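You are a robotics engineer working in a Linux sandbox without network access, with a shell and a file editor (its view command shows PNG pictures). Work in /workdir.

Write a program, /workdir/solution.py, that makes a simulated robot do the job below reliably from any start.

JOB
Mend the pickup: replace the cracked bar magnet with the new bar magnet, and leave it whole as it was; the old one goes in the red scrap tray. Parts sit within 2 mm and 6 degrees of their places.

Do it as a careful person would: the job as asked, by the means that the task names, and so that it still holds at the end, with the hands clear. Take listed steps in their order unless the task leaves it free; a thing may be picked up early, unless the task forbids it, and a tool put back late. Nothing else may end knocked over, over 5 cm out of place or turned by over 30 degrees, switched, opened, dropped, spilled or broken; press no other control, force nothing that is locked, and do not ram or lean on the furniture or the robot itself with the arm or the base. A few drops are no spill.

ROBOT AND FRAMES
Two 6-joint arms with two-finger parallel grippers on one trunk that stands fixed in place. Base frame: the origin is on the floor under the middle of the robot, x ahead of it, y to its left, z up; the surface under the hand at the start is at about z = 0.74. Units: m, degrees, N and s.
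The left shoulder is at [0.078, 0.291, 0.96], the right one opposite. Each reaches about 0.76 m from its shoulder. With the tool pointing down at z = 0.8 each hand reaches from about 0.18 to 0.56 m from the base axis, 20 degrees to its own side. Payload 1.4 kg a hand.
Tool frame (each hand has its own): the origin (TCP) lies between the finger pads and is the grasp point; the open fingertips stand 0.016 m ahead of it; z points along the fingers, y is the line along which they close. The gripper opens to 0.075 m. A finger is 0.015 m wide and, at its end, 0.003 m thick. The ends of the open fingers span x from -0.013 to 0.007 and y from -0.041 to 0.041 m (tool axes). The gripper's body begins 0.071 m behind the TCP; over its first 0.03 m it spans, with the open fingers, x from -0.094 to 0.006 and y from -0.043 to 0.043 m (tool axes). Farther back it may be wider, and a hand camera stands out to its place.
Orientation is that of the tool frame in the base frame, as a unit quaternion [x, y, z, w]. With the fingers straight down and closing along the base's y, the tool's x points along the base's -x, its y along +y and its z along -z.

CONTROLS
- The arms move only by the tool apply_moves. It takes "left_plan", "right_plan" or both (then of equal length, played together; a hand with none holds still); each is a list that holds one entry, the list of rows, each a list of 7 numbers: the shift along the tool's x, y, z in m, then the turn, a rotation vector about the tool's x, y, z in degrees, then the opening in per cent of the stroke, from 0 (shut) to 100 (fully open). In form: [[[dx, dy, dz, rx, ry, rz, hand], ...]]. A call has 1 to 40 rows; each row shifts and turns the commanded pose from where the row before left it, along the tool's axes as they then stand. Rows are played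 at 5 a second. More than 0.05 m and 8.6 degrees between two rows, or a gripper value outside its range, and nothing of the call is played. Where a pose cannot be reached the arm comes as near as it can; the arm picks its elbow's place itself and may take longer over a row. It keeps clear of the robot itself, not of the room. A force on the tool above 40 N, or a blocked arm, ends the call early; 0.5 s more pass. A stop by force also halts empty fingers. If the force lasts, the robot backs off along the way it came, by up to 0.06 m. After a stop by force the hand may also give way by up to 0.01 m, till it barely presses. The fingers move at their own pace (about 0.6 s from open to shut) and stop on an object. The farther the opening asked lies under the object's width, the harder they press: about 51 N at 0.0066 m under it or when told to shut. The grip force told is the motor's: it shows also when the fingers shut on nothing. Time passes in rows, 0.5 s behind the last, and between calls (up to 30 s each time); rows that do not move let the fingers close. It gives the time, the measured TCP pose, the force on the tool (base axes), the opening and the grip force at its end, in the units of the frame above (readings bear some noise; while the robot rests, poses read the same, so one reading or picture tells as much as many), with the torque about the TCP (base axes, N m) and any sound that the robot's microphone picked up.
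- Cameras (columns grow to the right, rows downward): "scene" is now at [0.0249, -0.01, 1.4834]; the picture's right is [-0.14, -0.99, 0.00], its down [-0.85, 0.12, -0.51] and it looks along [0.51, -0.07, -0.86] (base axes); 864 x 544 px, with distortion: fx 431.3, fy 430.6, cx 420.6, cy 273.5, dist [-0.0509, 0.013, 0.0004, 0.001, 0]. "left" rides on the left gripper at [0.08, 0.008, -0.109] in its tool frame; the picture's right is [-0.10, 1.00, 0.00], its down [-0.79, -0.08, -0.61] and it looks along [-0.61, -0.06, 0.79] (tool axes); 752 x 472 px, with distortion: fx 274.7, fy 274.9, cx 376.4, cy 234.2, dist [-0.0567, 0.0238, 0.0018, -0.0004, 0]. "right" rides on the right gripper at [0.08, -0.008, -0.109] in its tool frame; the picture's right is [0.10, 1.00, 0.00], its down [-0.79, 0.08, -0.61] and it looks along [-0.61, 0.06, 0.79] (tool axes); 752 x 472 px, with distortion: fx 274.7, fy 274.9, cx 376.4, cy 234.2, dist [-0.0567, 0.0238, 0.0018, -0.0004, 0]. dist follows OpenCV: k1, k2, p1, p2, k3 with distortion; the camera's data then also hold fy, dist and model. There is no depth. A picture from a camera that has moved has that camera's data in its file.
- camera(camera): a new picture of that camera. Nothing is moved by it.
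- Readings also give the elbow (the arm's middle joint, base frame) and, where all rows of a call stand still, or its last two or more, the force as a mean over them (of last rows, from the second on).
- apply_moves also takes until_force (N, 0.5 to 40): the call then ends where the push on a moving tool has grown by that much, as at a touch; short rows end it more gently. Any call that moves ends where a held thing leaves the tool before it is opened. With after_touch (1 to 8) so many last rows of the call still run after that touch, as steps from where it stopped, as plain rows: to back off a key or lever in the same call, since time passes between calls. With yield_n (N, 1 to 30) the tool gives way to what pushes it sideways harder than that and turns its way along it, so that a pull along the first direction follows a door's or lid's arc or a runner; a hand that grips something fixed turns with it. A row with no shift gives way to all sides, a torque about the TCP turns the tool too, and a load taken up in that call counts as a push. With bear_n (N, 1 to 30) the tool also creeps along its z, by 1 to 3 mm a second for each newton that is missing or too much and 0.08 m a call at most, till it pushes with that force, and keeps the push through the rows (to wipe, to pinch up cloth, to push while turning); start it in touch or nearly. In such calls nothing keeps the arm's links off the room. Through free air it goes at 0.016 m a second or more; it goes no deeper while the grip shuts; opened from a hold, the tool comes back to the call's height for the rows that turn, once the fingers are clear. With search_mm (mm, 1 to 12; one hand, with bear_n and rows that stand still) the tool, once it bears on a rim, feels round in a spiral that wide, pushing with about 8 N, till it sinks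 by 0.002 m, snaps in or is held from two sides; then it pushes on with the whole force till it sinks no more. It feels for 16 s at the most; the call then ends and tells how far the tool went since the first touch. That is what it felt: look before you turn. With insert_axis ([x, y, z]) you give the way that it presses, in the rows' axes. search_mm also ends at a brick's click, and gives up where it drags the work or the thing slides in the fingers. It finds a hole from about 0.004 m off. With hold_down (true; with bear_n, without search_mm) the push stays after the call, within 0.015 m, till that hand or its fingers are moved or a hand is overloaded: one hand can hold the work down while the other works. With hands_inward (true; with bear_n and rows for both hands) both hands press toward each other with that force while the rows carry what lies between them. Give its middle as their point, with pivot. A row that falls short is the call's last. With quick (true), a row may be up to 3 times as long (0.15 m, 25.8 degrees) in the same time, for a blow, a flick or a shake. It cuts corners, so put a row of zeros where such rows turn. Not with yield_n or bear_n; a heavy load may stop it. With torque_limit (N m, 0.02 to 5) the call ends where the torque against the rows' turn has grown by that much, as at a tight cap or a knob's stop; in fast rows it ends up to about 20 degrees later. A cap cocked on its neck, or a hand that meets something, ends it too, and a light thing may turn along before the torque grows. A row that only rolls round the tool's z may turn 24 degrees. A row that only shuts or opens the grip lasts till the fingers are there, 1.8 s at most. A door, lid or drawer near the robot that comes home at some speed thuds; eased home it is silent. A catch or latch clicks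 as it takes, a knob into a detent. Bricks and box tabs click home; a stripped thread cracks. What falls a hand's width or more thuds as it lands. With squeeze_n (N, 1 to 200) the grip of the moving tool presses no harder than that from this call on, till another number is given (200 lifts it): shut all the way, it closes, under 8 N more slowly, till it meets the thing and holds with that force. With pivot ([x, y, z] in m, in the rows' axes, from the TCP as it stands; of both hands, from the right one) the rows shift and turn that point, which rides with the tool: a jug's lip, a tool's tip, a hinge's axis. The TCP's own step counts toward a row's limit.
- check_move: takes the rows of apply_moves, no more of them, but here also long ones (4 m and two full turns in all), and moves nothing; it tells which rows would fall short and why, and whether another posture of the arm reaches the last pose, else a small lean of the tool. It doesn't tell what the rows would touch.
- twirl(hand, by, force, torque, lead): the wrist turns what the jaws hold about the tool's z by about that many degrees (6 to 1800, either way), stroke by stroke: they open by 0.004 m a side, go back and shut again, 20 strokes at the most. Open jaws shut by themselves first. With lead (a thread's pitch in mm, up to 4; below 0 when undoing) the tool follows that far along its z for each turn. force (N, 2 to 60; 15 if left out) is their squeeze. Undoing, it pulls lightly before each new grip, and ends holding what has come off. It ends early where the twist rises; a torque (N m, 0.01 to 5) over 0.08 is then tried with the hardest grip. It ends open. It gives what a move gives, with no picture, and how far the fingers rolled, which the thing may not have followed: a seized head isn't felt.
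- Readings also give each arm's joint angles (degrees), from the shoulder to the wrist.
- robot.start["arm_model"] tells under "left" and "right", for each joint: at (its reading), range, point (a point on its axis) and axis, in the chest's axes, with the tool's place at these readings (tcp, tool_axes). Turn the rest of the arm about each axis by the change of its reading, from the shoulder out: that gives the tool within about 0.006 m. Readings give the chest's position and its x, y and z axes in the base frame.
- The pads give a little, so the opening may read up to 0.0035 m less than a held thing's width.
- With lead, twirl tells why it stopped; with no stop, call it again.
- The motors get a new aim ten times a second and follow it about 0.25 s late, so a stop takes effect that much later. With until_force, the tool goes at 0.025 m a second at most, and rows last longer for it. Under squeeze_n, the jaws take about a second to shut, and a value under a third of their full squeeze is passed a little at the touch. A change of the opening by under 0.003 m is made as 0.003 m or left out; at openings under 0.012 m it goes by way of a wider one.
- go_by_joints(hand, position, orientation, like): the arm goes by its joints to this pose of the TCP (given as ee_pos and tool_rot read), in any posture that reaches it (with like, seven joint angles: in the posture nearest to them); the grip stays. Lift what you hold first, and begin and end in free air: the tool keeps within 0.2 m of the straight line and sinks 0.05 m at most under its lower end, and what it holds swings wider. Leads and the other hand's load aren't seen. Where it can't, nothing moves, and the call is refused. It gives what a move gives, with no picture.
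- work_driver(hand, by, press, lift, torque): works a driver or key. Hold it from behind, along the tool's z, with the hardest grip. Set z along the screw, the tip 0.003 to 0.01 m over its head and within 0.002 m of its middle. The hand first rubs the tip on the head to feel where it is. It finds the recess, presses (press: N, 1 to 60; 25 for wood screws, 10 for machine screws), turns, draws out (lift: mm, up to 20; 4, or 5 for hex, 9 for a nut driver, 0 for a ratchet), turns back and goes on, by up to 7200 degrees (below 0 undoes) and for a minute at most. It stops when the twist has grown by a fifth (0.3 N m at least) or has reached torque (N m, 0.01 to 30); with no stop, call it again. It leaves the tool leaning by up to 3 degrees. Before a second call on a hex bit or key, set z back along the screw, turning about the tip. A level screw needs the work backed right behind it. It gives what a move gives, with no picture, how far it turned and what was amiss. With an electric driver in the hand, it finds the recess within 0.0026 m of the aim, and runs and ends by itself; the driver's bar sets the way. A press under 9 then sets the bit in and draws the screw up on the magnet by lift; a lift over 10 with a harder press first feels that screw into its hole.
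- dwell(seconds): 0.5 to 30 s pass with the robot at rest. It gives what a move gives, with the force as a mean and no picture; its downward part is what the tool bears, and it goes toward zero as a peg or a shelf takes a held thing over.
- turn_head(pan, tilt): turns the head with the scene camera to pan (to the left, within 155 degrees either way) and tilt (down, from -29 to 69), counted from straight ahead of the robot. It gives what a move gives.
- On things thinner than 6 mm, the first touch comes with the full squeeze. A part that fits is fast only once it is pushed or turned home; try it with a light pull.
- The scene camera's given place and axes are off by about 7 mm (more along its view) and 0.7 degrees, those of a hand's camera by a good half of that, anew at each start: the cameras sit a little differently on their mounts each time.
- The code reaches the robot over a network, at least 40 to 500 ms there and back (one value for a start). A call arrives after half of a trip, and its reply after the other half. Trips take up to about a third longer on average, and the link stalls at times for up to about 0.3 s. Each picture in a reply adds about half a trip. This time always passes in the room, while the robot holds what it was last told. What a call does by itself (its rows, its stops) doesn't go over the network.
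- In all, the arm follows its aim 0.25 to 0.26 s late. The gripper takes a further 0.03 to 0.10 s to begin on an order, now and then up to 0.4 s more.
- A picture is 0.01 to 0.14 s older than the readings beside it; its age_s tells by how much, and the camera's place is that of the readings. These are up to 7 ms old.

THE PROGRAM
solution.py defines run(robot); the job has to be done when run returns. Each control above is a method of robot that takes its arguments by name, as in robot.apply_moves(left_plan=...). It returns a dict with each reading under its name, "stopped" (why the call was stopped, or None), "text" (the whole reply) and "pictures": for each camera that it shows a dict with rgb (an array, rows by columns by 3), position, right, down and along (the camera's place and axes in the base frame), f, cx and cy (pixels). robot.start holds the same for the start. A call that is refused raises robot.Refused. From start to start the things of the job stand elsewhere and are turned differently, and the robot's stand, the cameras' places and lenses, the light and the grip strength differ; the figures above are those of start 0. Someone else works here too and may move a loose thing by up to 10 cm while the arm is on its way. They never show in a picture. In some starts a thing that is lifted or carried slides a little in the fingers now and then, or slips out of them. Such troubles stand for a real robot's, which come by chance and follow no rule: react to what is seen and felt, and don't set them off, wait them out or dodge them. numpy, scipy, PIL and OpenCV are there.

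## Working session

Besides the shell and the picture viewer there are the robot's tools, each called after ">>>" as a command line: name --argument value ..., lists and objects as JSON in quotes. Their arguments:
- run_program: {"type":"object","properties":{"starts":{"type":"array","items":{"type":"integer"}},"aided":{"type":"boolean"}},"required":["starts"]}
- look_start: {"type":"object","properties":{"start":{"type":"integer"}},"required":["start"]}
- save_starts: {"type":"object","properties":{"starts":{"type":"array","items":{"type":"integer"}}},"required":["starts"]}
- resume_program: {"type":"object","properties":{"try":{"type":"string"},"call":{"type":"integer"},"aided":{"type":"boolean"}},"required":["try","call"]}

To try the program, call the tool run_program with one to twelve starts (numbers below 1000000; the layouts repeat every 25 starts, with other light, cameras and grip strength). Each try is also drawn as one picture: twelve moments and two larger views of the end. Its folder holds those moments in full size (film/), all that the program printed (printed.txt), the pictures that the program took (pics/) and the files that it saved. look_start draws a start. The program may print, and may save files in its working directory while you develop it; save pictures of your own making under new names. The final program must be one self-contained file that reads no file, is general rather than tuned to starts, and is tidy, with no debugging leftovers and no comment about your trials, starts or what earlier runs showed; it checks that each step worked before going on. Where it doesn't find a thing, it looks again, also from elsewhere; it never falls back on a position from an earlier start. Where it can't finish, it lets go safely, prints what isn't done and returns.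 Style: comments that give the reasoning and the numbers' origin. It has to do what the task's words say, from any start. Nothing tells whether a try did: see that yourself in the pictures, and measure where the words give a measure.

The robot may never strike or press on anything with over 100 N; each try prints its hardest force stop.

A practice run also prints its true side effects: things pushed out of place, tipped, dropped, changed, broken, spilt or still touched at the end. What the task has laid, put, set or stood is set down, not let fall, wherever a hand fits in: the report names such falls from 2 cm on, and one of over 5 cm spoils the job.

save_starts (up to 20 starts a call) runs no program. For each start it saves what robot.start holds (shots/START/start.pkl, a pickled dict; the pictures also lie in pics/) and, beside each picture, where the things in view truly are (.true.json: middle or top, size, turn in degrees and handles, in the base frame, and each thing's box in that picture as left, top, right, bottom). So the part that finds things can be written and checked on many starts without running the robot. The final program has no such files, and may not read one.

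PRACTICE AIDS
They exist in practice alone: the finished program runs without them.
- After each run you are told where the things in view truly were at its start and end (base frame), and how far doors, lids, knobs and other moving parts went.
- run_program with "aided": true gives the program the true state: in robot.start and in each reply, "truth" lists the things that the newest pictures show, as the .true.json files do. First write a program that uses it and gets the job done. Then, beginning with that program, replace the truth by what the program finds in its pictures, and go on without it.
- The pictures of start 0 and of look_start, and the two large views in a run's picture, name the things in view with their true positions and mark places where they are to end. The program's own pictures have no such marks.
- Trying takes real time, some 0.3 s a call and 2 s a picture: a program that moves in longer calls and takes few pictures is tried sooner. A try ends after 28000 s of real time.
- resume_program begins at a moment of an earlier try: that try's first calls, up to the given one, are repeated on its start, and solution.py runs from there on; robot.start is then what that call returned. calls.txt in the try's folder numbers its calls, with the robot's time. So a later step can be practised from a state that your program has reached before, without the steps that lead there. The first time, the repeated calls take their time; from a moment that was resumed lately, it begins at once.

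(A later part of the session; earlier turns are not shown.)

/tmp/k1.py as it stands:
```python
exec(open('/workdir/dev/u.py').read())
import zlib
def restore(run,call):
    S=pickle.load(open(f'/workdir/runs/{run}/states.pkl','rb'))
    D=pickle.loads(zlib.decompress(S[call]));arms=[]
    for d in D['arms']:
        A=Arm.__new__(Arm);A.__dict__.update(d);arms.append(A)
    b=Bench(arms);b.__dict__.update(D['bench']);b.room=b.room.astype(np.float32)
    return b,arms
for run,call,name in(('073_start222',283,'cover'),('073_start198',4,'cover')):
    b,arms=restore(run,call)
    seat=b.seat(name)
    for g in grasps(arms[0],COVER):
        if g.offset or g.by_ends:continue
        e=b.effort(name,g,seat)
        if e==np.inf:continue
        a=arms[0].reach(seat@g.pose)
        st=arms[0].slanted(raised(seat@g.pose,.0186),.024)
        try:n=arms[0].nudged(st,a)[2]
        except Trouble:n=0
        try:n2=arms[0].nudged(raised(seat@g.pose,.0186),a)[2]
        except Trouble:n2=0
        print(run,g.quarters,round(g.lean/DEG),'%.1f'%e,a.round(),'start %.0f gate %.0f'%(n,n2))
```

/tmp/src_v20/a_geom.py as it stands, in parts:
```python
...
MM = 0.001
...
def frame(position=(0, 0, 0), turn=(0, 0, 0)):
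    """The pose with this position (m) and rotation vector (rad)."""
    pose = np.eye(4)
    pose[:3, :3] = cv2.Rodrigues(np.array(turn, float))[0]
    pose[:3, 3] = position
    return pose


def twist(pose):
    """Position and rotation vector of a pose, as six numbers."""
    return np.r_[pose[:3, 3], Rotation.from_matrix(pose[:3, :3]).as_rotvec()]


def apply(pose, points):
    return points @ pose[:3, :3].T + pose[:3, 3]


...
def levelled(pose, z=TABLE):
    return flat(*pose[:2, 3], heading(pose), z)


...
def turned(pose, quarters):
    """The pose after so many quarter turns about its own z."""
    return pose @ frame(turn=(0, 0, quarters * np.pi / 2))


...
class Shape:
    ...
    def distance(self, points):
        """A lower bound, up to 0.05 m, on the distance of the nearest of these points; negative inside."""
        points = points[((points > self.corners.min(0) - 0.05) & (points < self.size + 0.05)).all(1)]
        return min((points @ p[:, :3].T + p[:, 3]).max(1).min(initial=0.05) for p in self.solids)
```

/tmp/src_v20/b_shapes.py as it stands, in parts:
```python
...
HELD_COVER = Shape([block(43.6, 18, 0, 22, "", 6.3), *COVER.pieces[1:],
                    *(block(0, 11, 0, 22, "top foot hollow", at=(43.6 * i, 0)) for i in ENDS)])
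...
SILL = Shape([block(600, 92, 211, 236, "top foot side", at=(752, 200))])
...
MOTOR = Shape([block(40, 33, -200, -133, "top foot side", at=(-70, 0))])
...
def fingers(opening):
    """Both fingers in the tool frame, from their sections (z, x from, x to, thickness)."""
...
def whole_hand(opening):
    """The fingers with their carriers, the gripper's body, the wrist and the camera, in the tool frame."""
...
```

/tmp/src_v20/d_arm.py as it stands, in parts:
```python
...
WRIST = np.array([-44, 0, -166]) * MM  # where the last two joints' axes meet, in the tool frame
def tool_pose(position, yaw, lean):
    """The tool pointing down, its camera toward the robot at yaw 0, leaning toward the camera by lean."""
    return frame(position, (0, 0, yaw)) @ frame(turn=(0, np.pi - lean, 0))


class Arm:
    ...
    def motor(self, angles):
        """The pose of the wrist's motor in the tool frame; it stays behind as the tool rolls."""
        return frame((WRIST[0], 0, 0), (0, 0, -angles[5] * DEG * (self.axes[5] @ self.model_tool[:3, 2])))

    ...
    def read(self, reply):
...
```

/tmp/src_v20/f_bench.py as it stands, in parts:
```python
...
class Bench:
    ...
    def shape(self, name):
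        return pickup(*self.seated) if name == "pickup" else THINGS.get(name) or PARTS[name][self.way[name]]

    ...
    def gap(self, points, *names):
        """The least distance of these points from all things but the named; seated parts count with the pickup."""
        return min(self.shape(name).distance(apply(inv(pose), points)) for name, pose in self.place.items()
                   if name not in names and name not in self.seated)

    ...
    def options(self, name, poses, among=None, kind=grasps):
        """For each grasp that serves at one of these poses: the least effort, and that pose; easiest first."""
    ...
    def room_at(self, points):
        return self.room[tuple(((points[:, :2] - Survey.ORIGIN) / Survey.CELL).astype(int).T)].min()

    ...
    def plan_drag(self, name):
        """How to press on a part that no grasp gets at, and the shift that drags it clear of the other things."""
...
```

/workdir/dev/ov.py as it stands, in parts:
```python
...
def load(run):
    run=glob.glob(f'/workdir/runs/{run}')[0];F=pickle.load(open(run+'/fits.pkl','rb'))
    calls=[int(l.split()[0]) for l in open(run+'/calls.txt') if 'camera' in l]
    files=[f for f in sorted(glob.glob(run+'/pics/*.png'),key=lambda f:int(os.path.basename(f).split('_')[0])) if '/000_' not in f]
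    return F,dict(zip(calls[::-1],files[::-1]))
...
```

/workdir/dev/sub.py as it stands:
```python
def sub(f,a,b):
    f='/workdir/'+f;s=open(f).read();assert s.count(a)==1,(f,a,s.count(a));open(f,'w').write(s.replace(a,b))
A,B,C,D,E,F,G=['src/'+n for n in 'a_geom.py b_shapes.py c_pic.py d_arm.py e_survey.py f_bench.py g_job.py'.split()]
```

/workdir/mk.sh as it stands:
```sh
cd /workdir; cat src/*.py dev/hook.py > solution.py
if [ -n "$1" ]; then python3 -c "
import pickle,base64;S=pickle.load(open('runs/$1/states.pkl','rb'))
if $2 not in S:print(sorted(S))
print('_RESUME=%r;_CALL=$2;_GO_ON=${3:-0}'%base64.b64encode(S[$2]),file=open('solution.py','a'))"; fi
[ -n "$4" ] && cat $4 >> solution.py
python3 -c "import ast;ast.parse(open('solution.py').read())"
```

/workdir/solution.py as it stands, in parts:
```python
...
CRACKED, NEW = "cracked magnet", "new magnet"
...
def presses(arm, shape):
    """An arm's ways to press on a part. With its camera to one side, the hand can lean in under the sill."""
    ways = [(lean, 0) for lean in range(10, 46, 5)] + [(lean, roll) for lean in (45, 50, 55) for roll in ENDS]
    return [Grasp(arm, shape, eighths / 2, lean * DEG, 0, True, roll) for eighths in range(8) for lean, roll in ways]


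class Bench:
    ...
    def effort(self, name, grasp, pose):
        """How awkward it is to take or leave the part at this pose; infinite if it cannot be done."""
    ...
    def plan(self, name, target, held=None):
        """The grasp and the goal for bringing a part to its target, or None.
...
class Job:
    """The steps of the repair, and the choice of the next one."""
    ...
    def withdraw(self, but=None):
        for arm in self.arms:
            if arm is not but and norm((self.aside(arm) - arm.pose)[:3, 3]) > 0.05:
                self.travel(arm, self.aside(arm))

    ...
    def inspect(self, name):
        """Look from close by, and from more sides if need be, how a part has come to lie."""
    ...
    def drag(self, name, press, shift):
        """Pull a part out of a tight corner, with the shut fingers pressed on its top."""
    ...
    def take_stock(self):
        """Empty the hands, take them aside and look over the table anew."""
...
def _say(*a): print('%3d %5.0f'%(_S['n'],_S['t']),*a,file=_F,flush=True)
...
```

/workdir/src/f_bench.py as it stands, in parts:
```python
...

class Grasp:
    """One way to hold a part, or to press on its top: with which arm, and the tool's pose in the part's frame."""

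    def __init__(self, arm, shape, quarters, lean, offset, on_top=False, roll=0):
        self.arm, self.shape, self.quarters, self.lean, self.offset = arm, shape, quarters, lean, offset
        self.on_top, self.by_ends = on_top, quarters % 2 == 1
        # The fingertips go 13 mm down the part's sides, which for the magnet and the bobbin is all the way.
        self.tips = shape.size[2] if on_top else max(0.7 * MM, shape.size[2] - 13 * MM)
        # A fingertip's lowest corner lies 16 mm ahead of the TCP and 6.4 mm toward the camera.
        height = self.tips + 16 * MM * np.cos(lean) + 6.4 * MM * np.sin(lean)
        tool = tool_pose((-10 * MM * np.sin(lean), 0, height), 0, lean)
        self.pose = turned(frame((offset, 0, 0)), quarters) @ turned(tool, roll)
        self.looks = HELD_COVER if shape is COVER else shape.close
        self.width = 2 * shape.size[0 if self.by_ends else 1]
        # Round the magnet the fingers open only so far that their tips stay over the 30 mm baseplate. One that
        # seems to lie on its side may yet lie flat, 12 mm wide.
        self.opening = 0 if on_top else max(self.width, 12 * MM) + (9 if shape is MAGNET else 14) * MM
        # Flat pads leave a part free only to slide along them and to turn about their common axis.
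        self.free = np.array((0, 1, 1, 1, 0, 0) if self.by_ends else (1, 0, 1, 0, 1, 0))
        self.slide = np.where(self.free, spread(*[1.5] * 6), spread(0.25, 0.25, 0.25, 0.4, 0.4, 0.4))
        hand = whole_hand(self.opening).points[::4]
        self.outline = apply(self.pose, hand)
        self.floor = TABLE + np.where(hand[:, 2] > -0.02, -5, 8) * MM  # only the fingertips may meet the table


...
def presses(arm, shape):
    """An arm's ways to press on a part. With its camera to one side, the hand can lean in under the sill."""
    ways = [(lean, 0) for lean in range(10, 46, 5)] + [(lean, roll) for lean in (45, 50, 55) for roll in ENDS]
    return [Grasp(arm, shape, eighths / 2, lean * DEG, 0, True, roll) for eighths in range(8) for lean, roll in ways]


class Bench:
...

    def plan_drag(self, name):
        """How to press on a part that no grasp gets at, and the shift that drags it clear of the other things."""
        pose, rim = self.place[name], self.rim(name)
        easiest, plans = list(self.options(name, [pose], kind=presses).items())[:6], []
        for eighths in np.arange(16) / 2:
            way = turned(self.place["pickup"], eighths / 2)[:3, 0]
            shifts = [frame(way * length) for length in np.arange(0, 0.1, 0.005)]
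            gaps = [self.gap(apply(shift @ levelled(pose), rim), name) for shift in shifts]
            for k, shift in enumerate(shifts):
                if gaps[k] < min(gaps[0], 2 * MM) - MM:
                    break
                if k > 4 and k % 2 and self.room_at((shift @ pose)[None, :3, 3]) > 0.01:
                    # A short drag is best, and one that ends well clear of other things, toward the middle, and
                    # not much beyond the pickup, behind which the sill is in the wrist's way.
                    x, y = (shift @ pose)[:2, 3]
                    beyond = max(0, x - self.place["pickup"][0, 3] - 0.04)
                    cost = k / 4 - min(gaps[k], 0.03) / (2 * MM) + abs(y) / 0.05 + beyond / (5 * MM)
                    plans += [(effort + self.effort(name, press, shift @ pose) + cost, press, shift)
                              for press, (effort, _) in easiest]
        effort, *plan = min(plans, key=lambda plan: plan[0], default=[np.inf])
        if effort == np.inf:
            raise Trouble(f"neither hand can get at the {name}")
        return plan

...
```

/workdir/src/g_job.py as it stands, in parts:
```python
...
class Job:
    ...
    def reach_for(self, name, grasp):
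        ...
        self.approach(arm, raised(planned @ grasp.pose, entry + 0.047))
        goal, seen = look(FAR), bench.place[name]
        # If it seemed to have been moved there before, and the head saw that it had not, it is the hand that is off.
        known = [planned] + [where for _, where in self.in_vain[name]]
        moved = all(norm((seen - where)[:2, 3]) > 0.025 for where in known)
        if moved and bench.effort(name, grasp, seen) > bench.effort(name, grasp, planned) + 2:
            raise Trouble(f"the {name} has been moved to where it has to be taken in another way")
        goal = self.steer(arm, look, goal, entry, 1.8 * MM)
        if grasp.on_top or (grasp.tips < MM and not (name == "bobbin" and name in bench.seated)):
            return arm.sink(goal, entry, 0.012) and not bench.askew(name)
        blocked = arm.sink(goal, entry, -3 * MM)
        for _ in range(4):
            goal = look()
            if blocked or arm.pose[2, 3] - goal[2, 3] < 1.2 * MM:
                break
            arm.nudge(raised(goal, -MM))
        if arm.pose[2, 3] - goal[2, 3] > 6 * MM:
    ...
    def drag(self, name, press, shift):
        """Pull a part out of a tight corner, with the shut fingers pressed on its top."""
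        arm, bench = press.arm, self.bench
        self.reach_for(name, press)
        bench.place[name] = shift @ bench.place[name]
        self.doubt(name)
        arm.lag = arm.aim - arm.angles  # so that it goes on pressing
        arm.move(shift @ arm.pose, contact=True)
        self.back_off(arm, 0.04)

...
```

```bash
cd /workdir && python3 - <<'E'
exec(open('dev/sub.py').read())
s=open(F).read()
a=s.index('class Grasp:');b=s.index('        self.looks = HELD_COVER')
s=s[:a]+'''class Grasp:
    """One way to hold a part, or to drag it with shut fingers: with which arm, and the tool's pose in its frame.

    To drag it, the fingertips press on its top, or hook behind it if the hand is rolled by a quarter turn."""

    def __init__(self, arm, shape, quarters, lean, offset, shut=False, roll=0):
        self.arm, self.shape, self.quarters, self.lean, self.offset = arm, shape, quarters, lean, offset
        self.shut, self.hooks, self.by_ends = shut, bool(roll), quarters % 2 == 1
        # The fingertips go 13 mm down the part's sides, which for the magnet and the bobbin is all the way.
        self.tips = shape.size[2] if shut and not roll else max(0.7 * MM, shape.size[2] - 13 * MM)
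        # A fingertip's lowest corner lies 16 mm ahead of the TCP and 6.4 mm toward the camera.
        height = self.tips + 16 * MM * np.cos(lean) + 6.4 * MM * np.sin(lean)
        edge = 1 / np.abs(turned(np.eye(4), quarters)[:2, 0] / shape.size[:2]).max()  # from the part's middle
        tool = tool_pose((self.hooks * (edge + 6 * MM) - 10 * MM * np.sin(lean), 0, height), 0, lean)
        self.pose = turned(frame((offset, 0, 0)), quarters) @ turned(tool, roll)
'''+s[b:]
s=s.replace('self.opening = 0 if on_top else','self.opening = 0 if shut else')
s=s.replace('''    """An arm's ways to press on a part. With its camera to one side, the hand can lean in under the sill."""''','''    """An arm's ways to drag a part. With its camera rolled to one side, the hand can lean in under the sill."""''')
a=s.index('    def plan_drag');b=s.index('        effort, *plan = min(plans')
s=s[:a]+'''    def plan_drag(self, name):
        """How to press on a part that no grasp gets at, and the shift that drags it clear of the other things."""
        pose, rim = self.place[name], self.rim(name)
        easiest, plans = dict(islice(self.options(name, [pose], kind=presses).items(), 12)), []
        for sixteenths in range(16):
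            way = turned(self.place["pickup"], sixteenths / 4)[:3, 0]
            able = [press for press in easiest if not press.hooks or way @ turned(pose, press.quarters)[:3, 0] < -0.8]
            shifts = [frame(way * length) for length in np.arange(0, 0.1, 0.005)]
            gaps = [self.gap(apply(shift @ levelled(pose), rim), name) for shift in shifts]
            for k, shift in enumerate(shifts):
                if gaps[k] < min(gaps[0], 2 * MM) - MM:
                    break
                if k % 2:  # the hand, too, needs room all along the way
                    able = self.options(name, [shift @ pose], able)
                if k > 4 and k % 2 and self.room_at((shift @ pose)[None, :3, 3]) > 0.01:
                    # A short drag is best, and one that ends well clear of other things, toward the middle, and
                    # not much beyond the pickup, behind which the sill is in the wrist's way.
                    x, y = (shift @ pose)[:2, 3]
                    beyond = max(0, x - self.place["pickup"][0, 3] - 0.04)
                    cost = k / 4 - min(gaps[k], 0.03) / (2 * MM) + abs(y) / 0.05 + beyond / (5 * MM)
                    plans += [(easiest[press][0] + able[press][0] + cost, press, shift) for press in able]
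'''+s[b:]
open(F,'w').write(s)
sub(G,'if grasp.on_top or (','if grasp.shut or (')
sub(G,'"""Pull a part out of a tight corner, with the shut fingers pressed on its top."""','"""Pull a part out of a tight corner with the shut fingers."""')
E
grep -n on_top src/*.py dev/*.py | head; awk 'length>120' src/*.py
(python3 dev/cover2.py 0 12 > /tmp/c0.txt 2>&1 & python3 dev/cover2.py 1 12 > /tmp/c1.txt 2>&1; wait); cat /tmp/c0.txt /tmp/c1.txt
```

```text
24 layouts
9 615 -12 rel 116  NODRAG =>  drag right lean 45 roll 0 q [ 34.00  73.00  46.00  28.00 119.00  36.00] by [-95.00  -1.00] then plan 4s
9 609 61 rel 110 NOROUTE DRAGNOROUTE => ok 6s
9 640 23 rel 141  NODRAG =>  drag left lean 45 roll 1 q [ 32.00  70.00  65.00  -5.00 102.00 -82.00] by [-78.00 -33.00] then plan 11s
17 650 26 rel 165  NODRAG =>  NODRAG 0s
17 653 39 rel 168  NODRAG =>  NODRAG 0s
17 608 -34 rel 123  NODRAG =>  drag right lean 55 roll -1 q [ 36.00  72.00  63.00  -1.00 122.00 -58.00] by [-32.00  13.00] then NONE 2s
16 447 141 rel -50  drag =>  drag left lean 10 roll 0 q [ 22.00  44.00  93.00  41.00  76.00 -72.00] by [ -0.00 -75.00] then plan 4s
22 629 -42 rel 89  drag =>  drag right lean 45 roll -1 q [ 29.00  66.00  72.00  -5.00  90.00 -92.00] by [-51.00 -21.00] then plan 8s
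22 635 -54 rel 95  NODRAG =>  drag right lean 45 roll -1 q [ 28.00  66.00  73.00  -5.00  89.00 -93.00] by [-51.00 -21.00] then plan 7s
18 570 -50 rel 79 NOROUTE => ok 7s
24 layouts
9 622 -14 rel 123  NODRAG =>  drag right lean 45 roll -1 q [ 31.00  69.00  64.00   3.00  87.00 -92.00] by [-85.00  -1.00] then plan 11s
9 562 -65 rel 63  NODRAG => ok 8s
9 621 -17 rel 122  NODRAG =>  drag right lean 45 roll 0 q [ 33.00  74.00  44.00  28.00 119.00  35.00] by [-95.00  -1.00] then plan 11s
17 618 17 rel 133  NODRAG =>  NODRAG 1s
17 602 -70 rel 117  NODRAG =>  NODRAG 1s
17 631 14 rel 146  NODRAG =>  NODRAG 1s
22 601 -146 rel 61  drag =>  drag right lean 45 roll 0 q [ 23.00  55.00  83.00   1.00 116.00  27.00] by [-32.00  79.00] then plan 9s
22 612 -102 rel 72  NODRAG =>  drag right lean 45 roll -1 q [ 32.00  71.00  60.00  13.00 122.00 -55.00] by [-35.00   0.00] then plan 6s
22 639 -74 rel 99  drag =>  drag right lean 50 roll -1 q [ 25.00  64.00  80.00 -16.00  87.00 -94.00] by [-55.00   0.00] then plan 7s
```

```bash
cd /workdir && cat > dev/pushback.py <<'E'

# ---- dev: shove the new magnet toward the sill first, to try the drag
_begin0=Job.begin
def _pushers(arm,shape):
    import copy;out=[]
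    for g in presses(arm,shape):
        if g.hooks:
            g=copy.copy(g);R=turned(np.eye(4),g.quarters);edge=1/np.abs(R[:2,0]/shape.size[:2]).max()
            back=frame(-R[:3,0]*(2*edge+.019));g.pose=back@g.pose;g.outline=apply(back,g.outline);g.push=1
        out.append(g)
    return out
def _begin1(J):
    _begin0(J);b=J.bench;pk=b.place['pickup'][:2,3]
    for rnd in range(3):
        pose=b.place[NEW];best=None;opts=b.options(NEW,[pose],kind=_pushers)
        for rel in _REL,_REL-.015,_REL-.03:
          for dy in np.arange(-.08,.081,.01):
            to=np.array([pk[0]+rel,pose[1,3]+dy]);d=to-pose[:2,3]
            if d[0]<.008:continue
            sh=frame((*d,0))
            if min(b.gap(apply(frame((*(d*s),0))@pose,b.rim(NEW)),NEW) for s in np.linspace(.2,1,9))<.004:continue
            for pr,(e,_) in opts.items():
                if pr.hooks and d@turned(pose,pr.quarters)[:2,0]<.85*norm(d):continue
                c=e+max(b.effort(NEW,pr,frame((*(d*s),0))@pose) for s in(.25,.5,.75,1.1))+abs(dy)*50+abs(to[1]-_Y)*200-rel*2000+10*(pr.quarters%1>0)*pr.hooks
                if c<np.inf and (best is None or c<best[0]):best=c,pr,frame((*(d*(1+pr.hooks*.008/norm(d))),0))
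        if best is None:print('no push');break
        _say('PUSHBACK',best[0],best[1].hooks);J.drag(NEW,*best[1:]);J.take_stock();J.unsure.clear()
        print('pushed to',b.place[NEW][:2,3].round(3),'rel',(b.place[NEW][0,3]-pk[0]).round(3),'plan',bool(b.plan(NEW,'pickup')))
        if not b.plan(NEW,'pickup'):break
    J.in_vain[NEW]=[]
    for k in range(4):
        if b.plan(NEW,'pickup') and k:break
        try:
            pr,sh=b.plan_drag(NEW);_say('TESTDRAG',pr.hooks,pr.quarters);J.drag(NEW,pr,sh);J.inspect(NEW)
            print('dragged',pr.hooks,(1000*sh[:2,3]).round(),'to',b.place[NEW][:2,3].round(3))
        except Trouble:J.take_stock()
    J.withdraw();raise KeyboardInterrupt
def run(robot,_r=run):
    try:_r(robot)
    except KeyboardInterrupt:pass
Job.begin=_begin1
_REL=.125;_Y=-.02
E
sh mk.sh; cat dev/pushback.py >> solution.py
```

```text
(no output)
```

>>> run_program --starts '[17,9,22,18]' --aided true

```text
start 17: the program ran to its end; ended at 118 s after 32 calls; force stops 1, the hardest at 40 N; side effects: none; picture: runs/094_start17/film.png
truly, at the start (base frame, m): new bar magnet middle [0.569, 0.017, 0.743], turned 85.0 degrees; wound bobbin middle [0.495, 0.18, 0.782], turned -90.0 degrees; pickup cover middle [0.495, 0.18, 0.779], turned -90.0 degrees; red scrap tray top [0.505, -0.11, 0.744], turned -90.0 degrees; magnet rest middle [0.425, 0.01, 0.744], turned -90.0 degrees; red scrap tray middle [0.505, -0.11, 0.752], turned -90.0 degrees; pickup leaflet middle [0.673, 0.283, 0.873], turned -90.0 degrees
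truly, at the end (base frame, m): new bar magnet middle [0.578, 0.016, 0.743], turned 82.0 degrees; wound bobbin middle [0.495, 0.18, 0.782], turned -90.0 degrees; pickup cover middle [0.495, 0.18, 0.779], turned -90.0 degrees; red scrap tray top [0.505, -0.11, 0.744], turned -90.0 degrees; red scrap tray middle [0.505, -0.11, 0.752], turned -90.0 degrees; magnet rest middle [0.425, 0.01, 0.744], turned -90.0 degrees; pickup leaflet middle [0.673, 0.283, 0.873], turned -90.0 degrees
20 the right arm stopped: stopped he force on the tool
32 there is no clear way for the  
32 there is no clear way for the  
32 there is no clear way for the  
32 there is no clear way for the  
32 there is no clear way for the  
32 there is no clear way for the  
32 there is no clear way for the  
32 there is no clear way for the  
32 there is no clear way for the  
32 there is no clear way for the  
32 there is no clear way for the  
32 there is no clear way for the  
32 there is no clear way for the  
Not finished: the cracked magnet is not in the scrap tray; the new magnet is not in the pickup; the pickup is not put together again; there is no clear way for the right hand

start 9: the program ran to its end; ended at 705 s after 320 calls; force stops 0; side effects: none; picture: runs/094_start9/film.png
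truly, at the start (base frame, m): new bar magnet middle [0.54, 0.029, 0.743], turned 33.0 degrees; wound bobbin middle [0.495, 0.13, 0.782], turned -90.0 degrees; pickup cover middle [0.495, 0.13, 0.779], turned -90.0 degrees; red scrap tray top [0.505, -0.16, 0.744], turned -90.0 degrees; magnet rest middle [0.425, -0.04, 0.744], turned -90.0 degrees; red scrap tray middle [0.505, -0.16, 0.752], turned -90.0 degrees; pickup leaflet middle [0.684, 0.294, 0.873], turned -92.0 degrees
truly, at the end (base frame, m): wound bobbin middle [0.496, 0.13, 0.782], turned -90.0 degrees; pickup cover middle [0.495, 0.13, 0.779], turned -89.0 degrees; cracked bar magnet middle [0.506, -0.159, 0.747], turned 0.0 degrees; red scrap tray top [0.505, -0.16, 0.744], turned -90.0 degrees; red scrap tray middle [0.505, -0.16, 0.752], turned -90.0 degrees
26 the right arm stopped: stopped the arm was blocked 
Done: the new magnet is in the pickup, and the cracked one is in the scrap tray.

start 22: the program ran to its end; ended at 1168 s after 530 calls; force stops 1, the hardest at 40 N; side effects: none; picture: runs/094_start22/film.png
truly, at the start (base frame, m): new bar magnet middle [0.555, -0.051, 0.743], turned -109.0 degrees; wound bobbin middle [0.545, 0.08, 0.782], turned -90.0 degrees; pickup cover middle [0.545, 0.08, 0.779], turned -90.0 degrees; red scrap tray top [0.486, -0.184, 0.744], turned -10.0 degrees; magnet rest middle [0.475, -0.09, 0.744], turned -90.0 degrees; red scrap tray middle [0.486, -0.184, 0.752], turned -10.0 degrees; pickup leaflet middle [0.698, 0.224, 0.873], turned -91.0 degrees
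truly, at the end (base frame, m): wound bobbin middle [0.544, 0.081, 0.782], turned -90.0 degrees; pickup cover middle [0.545, 0.08, 0.779], turned -90.0 degrees; cracked bar magnet middle [0.483, -0.189, 0.747], turned 80.0 degrees; red scrap tray top [0.49, -0.185, 0.744], turned -10.0 degrees; red scrap tray middle [0.49, -0.185, 0.752], turned -10.0 degrees; magnet rest middle [0.475, -0.09, 0.744], turned -90.0 degrees
20 the left arm stopped: stopped   force on the tool p
33 the right arm stopped: stopped the arm was blocked 
253 the left arm would be too stre 
Done: the new magnet is in the pickup, and the cracked one is in the scrap tray.

start 18: the program ran to its end; ended at 606 s after 315 calls; force stops 1, the hardest at 40 N; side effects: none; picture: runs/094_start18/film.png
truly, at the start (base frame, m): new bar magnet middle [0.503, 0.016, 0.743], turned -116.0 degrees; wound bobbin middle [0.495, 0.13, 0.782], turned -90.0 degrees; pickup cover middle [0.495, 0.13, 0.779], turned -90.0 degrees; red scrap tray top [0.505, -0.16, 0.744], turned -90.0 degrees; magnet rest middle [0.425, -0.04, 0.744], turned -90.0 degrees; red scrap tray middle [0.505, -0.16, 0.752], turned -90.0 degrees; pickup leaflet middle [0.69, 0.246, 0.873], turned -90.0 degrees
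truly, at the end (base frame, m): wound bobbin middle [0.495, 0.13, 0.782], turned -90.0 degrees; pickup cover middle [0.495, 0.13, 0.779], turned -90.0 degrees; cracked bar magnet middle [0.506, -0.158, 0.747], turned 1.0 degrees; red scrap tray top [0.505, -0.16, 0.744], turned -90.0 degrees; red scrap tray middle [0.505, -0.16, 0.752], turned -90.0 degrees
18 the right arm stopped: stopped he force on the tool
Done: the new magnet is in the pickup, and the cracked one is in the scrap tray.
```

```bash
cd /workdir && for s in 17 9 22 18; do echo == $s; sed -n '/PUSHBACK/,/TROUBLE/p' runs/094_start$s/log.txt | head -24 | cut -c1-260; done
```

```text
== 17
  4    11 PUSHBACK -219.51907179238754 True
  4    11 DRAG new magnet right lean 45 by  58.3 -34.0   0.0   0.0   0.0   0.0
  5    29   grip 0.0 -> 0.0
  5    29   travel right err  -6.3  17.3  14.6  -1.3  -1.2   4.1
  7    38       see magnet  0.97  -3.5   3.3   9.1   0.0  -0.0   0.7
 10    44     nudge   1.6  -4.1  -4.0 |   0.6  -0.1   0.0  left  -0.9  -0.7  -1.8 |   0.6  -0.1   0.2  F   0.8   1.3   0.6
 12    47     nudge  -3.5  -2.8  -9.0 |   0.6  -0.1   0.1  left  -0.4   3.0   2.6 |   1.1  -0.3  -0.2  F   0.0   1.2   0.0
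 14    50     nudge  -3.7   0.5  -6.2 |   1.1  -0.3  -0.2  left   1.5  -0.9   0.9 |   0.6  -0.3  -0.2  F  -1.1  -1.6   1.5
 15    50   steer -0.8 4.3 h26 y-0.0 | 0.4 0.3 h24 y-0.1 | 0.0 -2.5 h12 y0.2 | -0.3 -2.0 h6 y0.2  m0.96 tilt  -0.6   0.3 elbow 62
 16    53     nudge  -4.9  -0.9 -10.8 |   0.6  -0.3  -0.2  left   0.4  -0.3   1.8 |  -0.3   0.0   0.2  F  -0.6   0.6   0.9
 17    55     nudge   2.2   1.0  -2.7 |  -0.3   0.0   0.2  left  -2.0   0.9  -0.8 |  -1.5   1.1   0.2  F   0.0   0.9   0.7
 18    58     nudge  -2.0   0.9  -5.3 |  -1.5   1.1   0.2  left  -0.9  -1.6  -4.1 |  -1.7   1.9  -0.2  F   0.3   0.9   2.1
 19    60     nudge  -0.9  -1.6  -8.6 |  -1.7   1.9  -0.2  left  -2.8   0.4  -7.5 |  -2.1   4.5   0.2  F  -1.6   1.3   3.6
 20    62     STOP stopped in row 6 (right hand): the force on the tool passed its limit at 40 N (the readings are from after the stop); the commanded pose is now the measured one [0.234, 0.3495, 1.0018] [0.56, 0.0141, 0.7447]
 20    62 TROUBLE the right arm stopped: stopped in row 6 (right hand): the force on the tool passed its limit at 40 N (the readings are from after the stop); the commanded pose is now the measured one
== 9
  4    11 PUSHBACK -223.43054376935532 False
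  4    11 DRAG new magnet right lean 45 by  79.6 -40.0   0.0   0.0   0.0   0.0
  5    39   grip 0.0 -> 0.0
  5    39   travel right err  12.4   1.5  18.1  -0.8   0.0  -1.6
  7    48       see magnet  0.70  -6.6  -3.2  13.6   0.0  -0.0   5.1
 10    54     nudge  -4.3  -1.7  -9.0 |   0.6  -0.0   0.9  left   0.4  -5.8  -0.9 |   0.8   0.0  -0.3  F  -0.5   0.4   1.6
 12    57     nudge  -3.1  -5.2  -8.2 |   0.7   0.1   1.3  left   1.5   4.2   5.5 |   2.5  -0.6   0.1  F   0.7   0.5   0.0
 14    60     nudge   4.0   5.0  13.3 |   2.5  -0.5   0.5  left  -0.8  -2.6  -0.2 |   2.8  -0.3  -0.3  F  -0.4  -1.5  -0.4
 16    63     nudge  -3.4  -3.5  -7.7 |   2.8  -0.3  -0.4  left   0.4   2.6   0.6 |   2.9  -0.9   0.2  F  -0.3   0.3   0.6
 17    63   steer 0.4 -1.0 h22 y-0.9 | 1.8 2.5 h14 y-1.3 | -0.1 -1.9 h1 y-0.5 | 1.3 0.9 h14 y0.4 | -0.4 -1.3 h6 y-0.3  m0.61 tilt  -2.9   0.9 elbow 71
 18    66     nudge  -4.3  -1.4 -10.6 |   2.9  -0.9   0.3  left  -2.7  -3.8  -5.0 |   2.3   0.1  -0.2  F   1.1   0.2   1.2
 19    68     nudge  -4.3  -4.9  -9.5 |   2.3   0.1  -0.2  left  -8.5  -5.7  -8.9 |   1.2   1.4   0.2  F   1.6   1.4   1.6
 20    71     move   79.6 -40.0   0.0 |   0.0   0.0  -0.0  left   7.7   1.5   4.8 |   0.8  -0.9   0.1  F  -3.1  -1.7   0.3
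 21    74     move    0.1   1.3  40.0 |  -0.0   0.0  -0.0  left   6.9   2.0   9.4 |   0.8  -1.3  -0.3  F  -1.5  -2.4  -0.4
 22    75   grip 4.0 -> 4.0
 23    78     move    0.2   2.4  51.1 |  -0.0   0.0   0.0  left   9.5   1.9  10.0 |   0.9  -2.3  -0.1  F   0.1  -0.2  -3.7
 23    78   travel right err  12.3   1.5   2.9  -0.7  -0.0  -1.6
 26    87     STOP stopped in row 11 (right hand): the arm was blocked (hand on something outside); the commanded pose is now the measured one [0.233, 0.3506, 1.0] [0.5512, -0.0263, 0.8563]
 26    87 TROUBLE the right arm stopped: stopped in row 11 (right hand): the arm was blocked (hand on something outside); the commanded pose is now the measured one
== 22
  4    11 PUSHBACK -204.66591917710613 True
  4    11 DRAG new magnet left lean 50 by 124.4  21.4   0.0   0.0   0.0   0.0
  5    36   grip 0.0 -> 0.0
  5    36   travel left err  -5.7 -18.7   6.3  -1.6  -1.8  -0.4
  7    45       see magnet  0.94  -1.0   5.9   2.0   0.0   0.0   0.4
 10    50     nudge  -2.2   2.6  -9.0 |  -0.1   0.5   0.2  left  -0.7   1.6   0.4 |   0.1  -0.1   0.2  F  -0.2   0.7   1.1
 12    53     nudge  -4.8   4.3  -9.0 |   0.1  -0.1   0.3  left   0.4   2.2  -0.8 |  -0.0   0.0   0.2  F   0.4  -0.1   0.6
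 14    56     nudge  -2.9   1.2  -2.0 |  -0.0   0.0  -0.1  left   0.7  -1.1   2.1 |  -0.1  -0.1  -0.0  F   1.7  -1.3  -2.6
 15    56   steer -0.7 -0.7 h27 y-0.2 | 2.4 -0.6 h17 y-0.3 | 2.1 0.7 h8 y0.1 | 0.0 0.4 h3 y-0.2  m0.95 tilt   0.1   0.1 elbow 86
 16    58     nudge  -3.2   1.9  -8.1 |  -0.1  -0.1   0.2  left  -0.3   0.9  -2.3 |   0.2   0.1   0.3  F   0.5  -0.4   0.9
 17    60     nudge   1.5  -0.5  -6.8 |   0.2   0.1   0.3  left   1.7  -0.3   0.1 |  -0.0  -0.0   0.3  F  -0.9   1.5   1.4
 18    63     nudge   1.7  -0.3  -4.4 |  -0.0  -0.0   0.3  left  -1.1  -1.5  -2.8 |   0.3   0.2  -0.1  F  -1.5   0.7   1.1
 19    65     nudge  -1.1  -1.5  -7.3 |   0.3   0.2  -0.1  left  -0.8   1.8  -7.0 |   0.4   0.6  -0.0  F  -2.5   2.3   3.2
 20    67     STOP stopped in row 7 (left hand): the force on the tool passed its limit at 40 N (the readings are from after the stop); the commanded pose is now the measured one [0.5779, -0.0373, 0.7493] [0.2333, -0.3504, 1.0013]
 20    67 TROUBLE the left arm stopped: stopped in row 7 (left hand): the force on the tool passed its limit at 40 N (the readings are from after the stop); the commanded pose is now the measured one
== 18
  4    10 PUSHBACK -202.54083781934986 True
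  4    10 DRAG new magnet right lean 45 by 125.7 -21.3   0.0   0.0   0.0   0.0
  5    38   grip 0.0 -> 0.0
  5    38   travel right err   7.5  25.8   5.2   2.6   0.8  -1.8
  7    46       see magnet  0.97  -1.8  -0.9   9.6  -0.0  -0.0  -1.6
 10    51     nudge  -3.6  -3.7  -9.0 |  -0.3   0.2  -0.2  left   0.9   0.1   0.3 |   0.3  -0.2  -0.1  F   0.9   0.5   1.2
 12    53     nudge  -2.6  -2.6  -9.0 |   0.3  -0.2  -0.1  left   0.0  -0.5   0.2 |   0.2  -0.2   0.0  F   0.3  -0.8   0.7
 13    53   steer 1.0 0.7 h24 y0.2 | -0.4 0.4 h15 y0.1 | 0.6 0.7 h6 y0.1  m0.97 tilt  -0.2   0.2 elbow 104
 14    55     nudge  -4.0  -4.0 -11.1 |   0.2  -0.2  -0.1  left   0.2   0.8  -0.3 |  -0.1   0.1  -0.1  F  -0.2  -1.0   1.6
 15    57     nudge   2.0   2.2  -4.8 |  -0.1   0.1  -0.1  left   1.7   2.2   0.1 |  -0.0  -0.0   0.0  F  -1.9  -1.8   2.1
 16    59     nudge   1.7   2.2  -4.4 |  -0.0  -0.0   0.0  left   0.2   1.6  -3.6 |  -0.3   0.4   0.3  F  -2.8  -2.5   3.7
 17    61     nudge   0.2   1.6  -8.1 |  -0.3   0.4   0.3  left  -0.3   0.6  -7.9 |  -0.3   0.8   0.5  F  -3.6  -2.9   4.2
 18    63     STOP stopped in row 4 (right hand): the force on the tool passed its limit at 40 N (the readings are from after the stop); the commanded pose is now the measured one [0.2327, 0.3499, 1.0009] [0.4818, 0.0086, 0.7542]
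 18    63 TROUBLE the right arm stopped: stopped in row 4 (right hand): the force on the tool passed its limit at 40 N (the readings are from after the stop); the commanded pose is now the measured one
```

```bash
cd /workdir && cat > /tmp/k2.py <<'E'
exec(open('/tmp/k1.py').read().split("for run,call")[0])
np.set_printoptions(precision=3,suppress=True)
for run,call in (('094_start9',26),('094_start22',33),('094_start17',32)):
    S=pickle.load(open(f'/workdir/runs/{run}/states.pkl','rb'));print(run,sorted(S)[:8])
    b,arms=restore(run,min(k for k in S if k>=call));a=arms[1]
    print(a.angles,a.aim,a.pose[:3,3],a.pose[:3,2],twist(a.error))
    pts=apply(a.pose,whole_hand(0).points);mot=apply(a.pose@a.motor(a.angles),MOTOR.points)
    for n,p in b.place.items():
        if n in b.seated:continue
        print('  ',n,p[:3,3],'%.3f %.3f'%(b.shape(n).distance(apply(inv(p),pts)),b.shape(n).distance(apply(inv(p),mot))))
    print('lowest',pts[:,2].min(),mot[:,2].min(),'wrist',apply(a.pose,WRIST))
    print(apply(b.place['sill'],SILL.corners)[[2,6]])
E
python3 /tmp/k2.py; sed -n '/20    62 TROUBLE/,$p' runs/094_start17/log.txt | head -30 | cut -c1-200;  sed -n '/20    67 TROUBLE/,/33 .* TROUBLE/p' runs/094_start22/log.txt | head -30 | cut -c1-250
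```

```text
094_start9 [21, 26, 29, 32, 54, 64, 83, 95]
[ 33.357  63.369  37.741  56.719 111.176  26.911] [ 33.407  59.075  35.052  50.562 114.679  26.419] [ 0.564 -0.025  0.859] [ 0.489 -0.133 -0.862] [ 0.012  0.002  0.003 -0.013 -0.    -0.028]
   body [0. 0. 0.] 0.050 0.050
   pickup [0.499 0.124 0.74 ] 0.050 0.050
   leaflet [0.614 0.291 0.74 ] 0.050 0.050
   tray [ 0.511 -0.169  0.74 ] 0.050 0.050
   rest [ 0.429 -0.048  0.74 ] 0.050 0.050
   new magnet [ 0.627 -0.012  0.74 ] 0.050 0.050
   sill [0.52  0.124 0.742] 0.018 0.045
lowest 0.8421198669331879 0.9953941997809375 wrist [ 0.521 -0.001  1.024]
[[ 0.629 -0.026  0.954]
 [ 0.629 -0.025  0.979]]
094_start22 [20, 25, 31, 33, 38, 48, 87, 100]
[ 25.702  67.208  37.038  42.583  74.602 -91.921] [ 25.592  67.683  36.548  41.587  73.998 -93.077] [ 0.64  -0.029  0.862] [ 0.353  0.448 -0.821] [-0.007 -0.013  0.006  0.009  0.052 -0.076]
   body [0. 0. 0.] 0.050 0.050
   pickup [0.54  0.067 0.74 ] 0.050 0.050
   leaflet [0.624 0.213 0.74 ] 0.018 0.050
   tray [ 0.481 -0.195  0.74 ] 0.050 0.050
   rest [ 0.47  -0.102  0.74 ] 0.050 0.050
   new magnet [ 0.568 -0.057  0.74 ] 0.050 0.050
   sill [0.534 0.07  0.743] -0.002 0.011
lowest 0.8457892772845996 0.9885044837690322 wrist [ 0.559 -0.067  1.009]
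[[ 0.63  -0.08   0.96 ]
 [ 0.629 -0.08   0.985]]
094_start17 [20, 25, 32]
[ 35.408  69.56   51.684  16.24  124.954 -60.769] [ 34.598  70.833  53.176  14.794 123.202 -60.988] [ 0.632 -0.027  0.829] [ 0.804 -0.103 -0.585] [-0.006  0.017  0.006 -0.023 -0.02   0.071]
   body [0. 0. 0.] 0.050 0.050
   pickup [0.485 0.187 0.74 ] 0.050 0.050
   leaflet [0.588 0.291 0.74 ] 0.033 0.050
   tray [ 0.495 -0.104  0.74 ] 0.050 0.050
   rest [0.415 0.016 0.74 ] 0.050 0.050
   new magnet [0.568 0.022 0.74 ] 0.050 0.050
   sill [0.484 0.186 0.746] 0.023 0.002
lowest 0.8172813856948942 0.9104888157875684 wrist [0.502 0.034 0.924]
[[0.578 0.035 0.964]
 [0.577 0.035 0.989]]
 20    62 TROUBLE the right arm stopped: stopped in row 6 (right hand): the force on the tool passed its limit at 40 N (the readings are from after the stop); the commanded pose is now the measured on
 21    64   grip 4.0 -> 4.1
 22    67     move  -66.1   5.2  57.2 |   0.0  -0.0  -0.0  left   3.3  -2.8  14.8 |   0.3  -1.3  -0.3  F   1.2   0.7  -0.5
 22    67   travel right err  -6.3  17.3   6.1  -1.3  -1.2   4.1
 25    77 ODD 
 25    77 SURVEY body 0 0 0; pickup 485 187 -90; leaflet 588 291 -90; tray 495 -104 -90; rest 415 16 -90; new magnet 568 22 -98; cracked magnet 485 187 -90; bobbin 485 187 -90; cover 485 187 -90; sill
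 25    77 INSPECT new magnet 568.1  22.3 740.0  -0.0  -0.0 -97.7
 25    77   travel left err  -7.8   5.0   4.9  -0.3   1.7  -0.7
 27    94   grip 75.0 -> 75.0
 28    94   in seat new magnet -0.15
 28    94 MADE OUT new magnet merit 0.53 way 0 574.3  13.8 740.0  -0.0  -0.0 -96.3 TRUE 578.0 16.0 z 3.0 yaw 82.0 tilt 0.0
 28    94   travel left err  -7.8   5.0   4.9  -0.3   1.7  -0.7
 29   107   travel right err  -6.3  17.3   6.1  -1.3  -1.2   4.1
 31   118   grip 75.0 -> 75.0
 32   118   in seat new magnet -0.15
 32   118 MADE OUT new magnet merit 0.38 way 0 558.6  58.3 740.0  -0.0  -0.0 -94.7 TRUE 578.0 16.0 z 3.0 yaw 82.0 tilt 0.0
 32   118   travel right err  -6.3  17.3   6.1  -1.3  -1.2   4.1
 32   118 TROUBLE there is no clear way for the right hand
 32   118   travel right err  -6.3  17.3   6.1  -1.3  -1.2   4.1
 32   118 TROUBLE there is no clear way for the right hand
 32   118   travel right err  -6.3  17.3   6.1  -1.3  -1.2   4.1
 32   118 TROUBLE there is no clear way for the right hand
 32   118   travel right err  -6.3  17.3   6.1  -1.3  -1.2   4.1
 32   118 TROUBLE there is no clear way for the right hand
 32   118   travel right err  -6.3  17.3   6.1  -1.3  -1.2   4.1
 32   118 TROUBLE there is no clear way for the right hand
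 32   118   travel right err  -6.3  17.3   6.1  -1.3  -1.2   4.1
 32   118 TROUBLE there is no clear way for the right hand
 32   118   travel right err  -6.3  17.3   6.1  -1.3  -1.2   4.1
 32   118 TROUBLE there is no clear way for the right hand
 20    67 TROUBLE the left arm stopped: stopped in row 7 (left hand): the force on the tool passed its limit at 40 N (the readings are from after the stop); the commanded pose is now the measured one
 21    68   grip 4.0 -> 4.1
 22    71     move  -67.2  20.4  54.8 |   0.0  -0.0   0.0  left   0.0  -1.5  -0.8 |  -0.8  -1.4   0.6  F   1.9  -1.2  -0.1
 22    71   travel left err  -5.7 -18.7   2.8  -1.6  -1.8  -0.4
 25    81 ODD 
 25    81 SURVEY body 0 0 0; pickup 540 67 -90; leaflet 624 213 -91; tray 481 -195 170; rest 470 -102 -90; new magnet 577 -72 -113; cracked magnet 540 67 -90; bobbin 540 67 -90; cover 540 67 -90; sill 534 70 -91
 25    81 INSPECT new magnet 577.3 -72.3 740.0  -0.0  -0.0 -112.9
 25    81   travel right err  -6.8 -13.3   6.4   0.5   3.0  -4.4
 27    96   grip 75.0 -> 75.0
 28    96   in seat new magnet 0.20
 28    96 MADE OUT new magnet merit 0.56 way 1 581.3 -76.7 740.0  -0.0  -0.0 -112.3 TRUE 584.0 -60.0 z 3.0 yaw -113.0 tilt 0.0
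 28    96   travel right err  -6.8 -13.3   6.4   0.5   3.0  -4.4
 30   113   grip 75.0 -> 75.0
 31   113   in seat new magnet 0.25
 31   113 MADE OUT new magnet merit 0.67 way 1 568.1 -56.5 740.0  -0.0  -0.0 -117.6 TRUE 584.0 -60.0 z 3.0 yaw -113.0 tilt 0.0
 31   113 TRANSFER cover -> table
 31   113 PICK cover left lean 30 ends False off 0 way 0 at 540.0  66.9 768.0  -0.0  -0.0 -90.2
 32   120   grip 50.0 -> 49.6
 32   120   travel right err  -6.8 -13.3   6.4   0.5   3.0  -4.4
 33   125     STOP stopped in row 14 (right hand): the arm was blocked (hand on something outside); the commanded pose is now the measured one [0.2537, 0.3733, 1.0057] [0.6463, -0.016, 0.8552]
 33   125 TROUBLE the right arm stopped: stopped in row 14 (right hand): the arm was blocked (hand on something outside); the commanded pose is now the measured one
```

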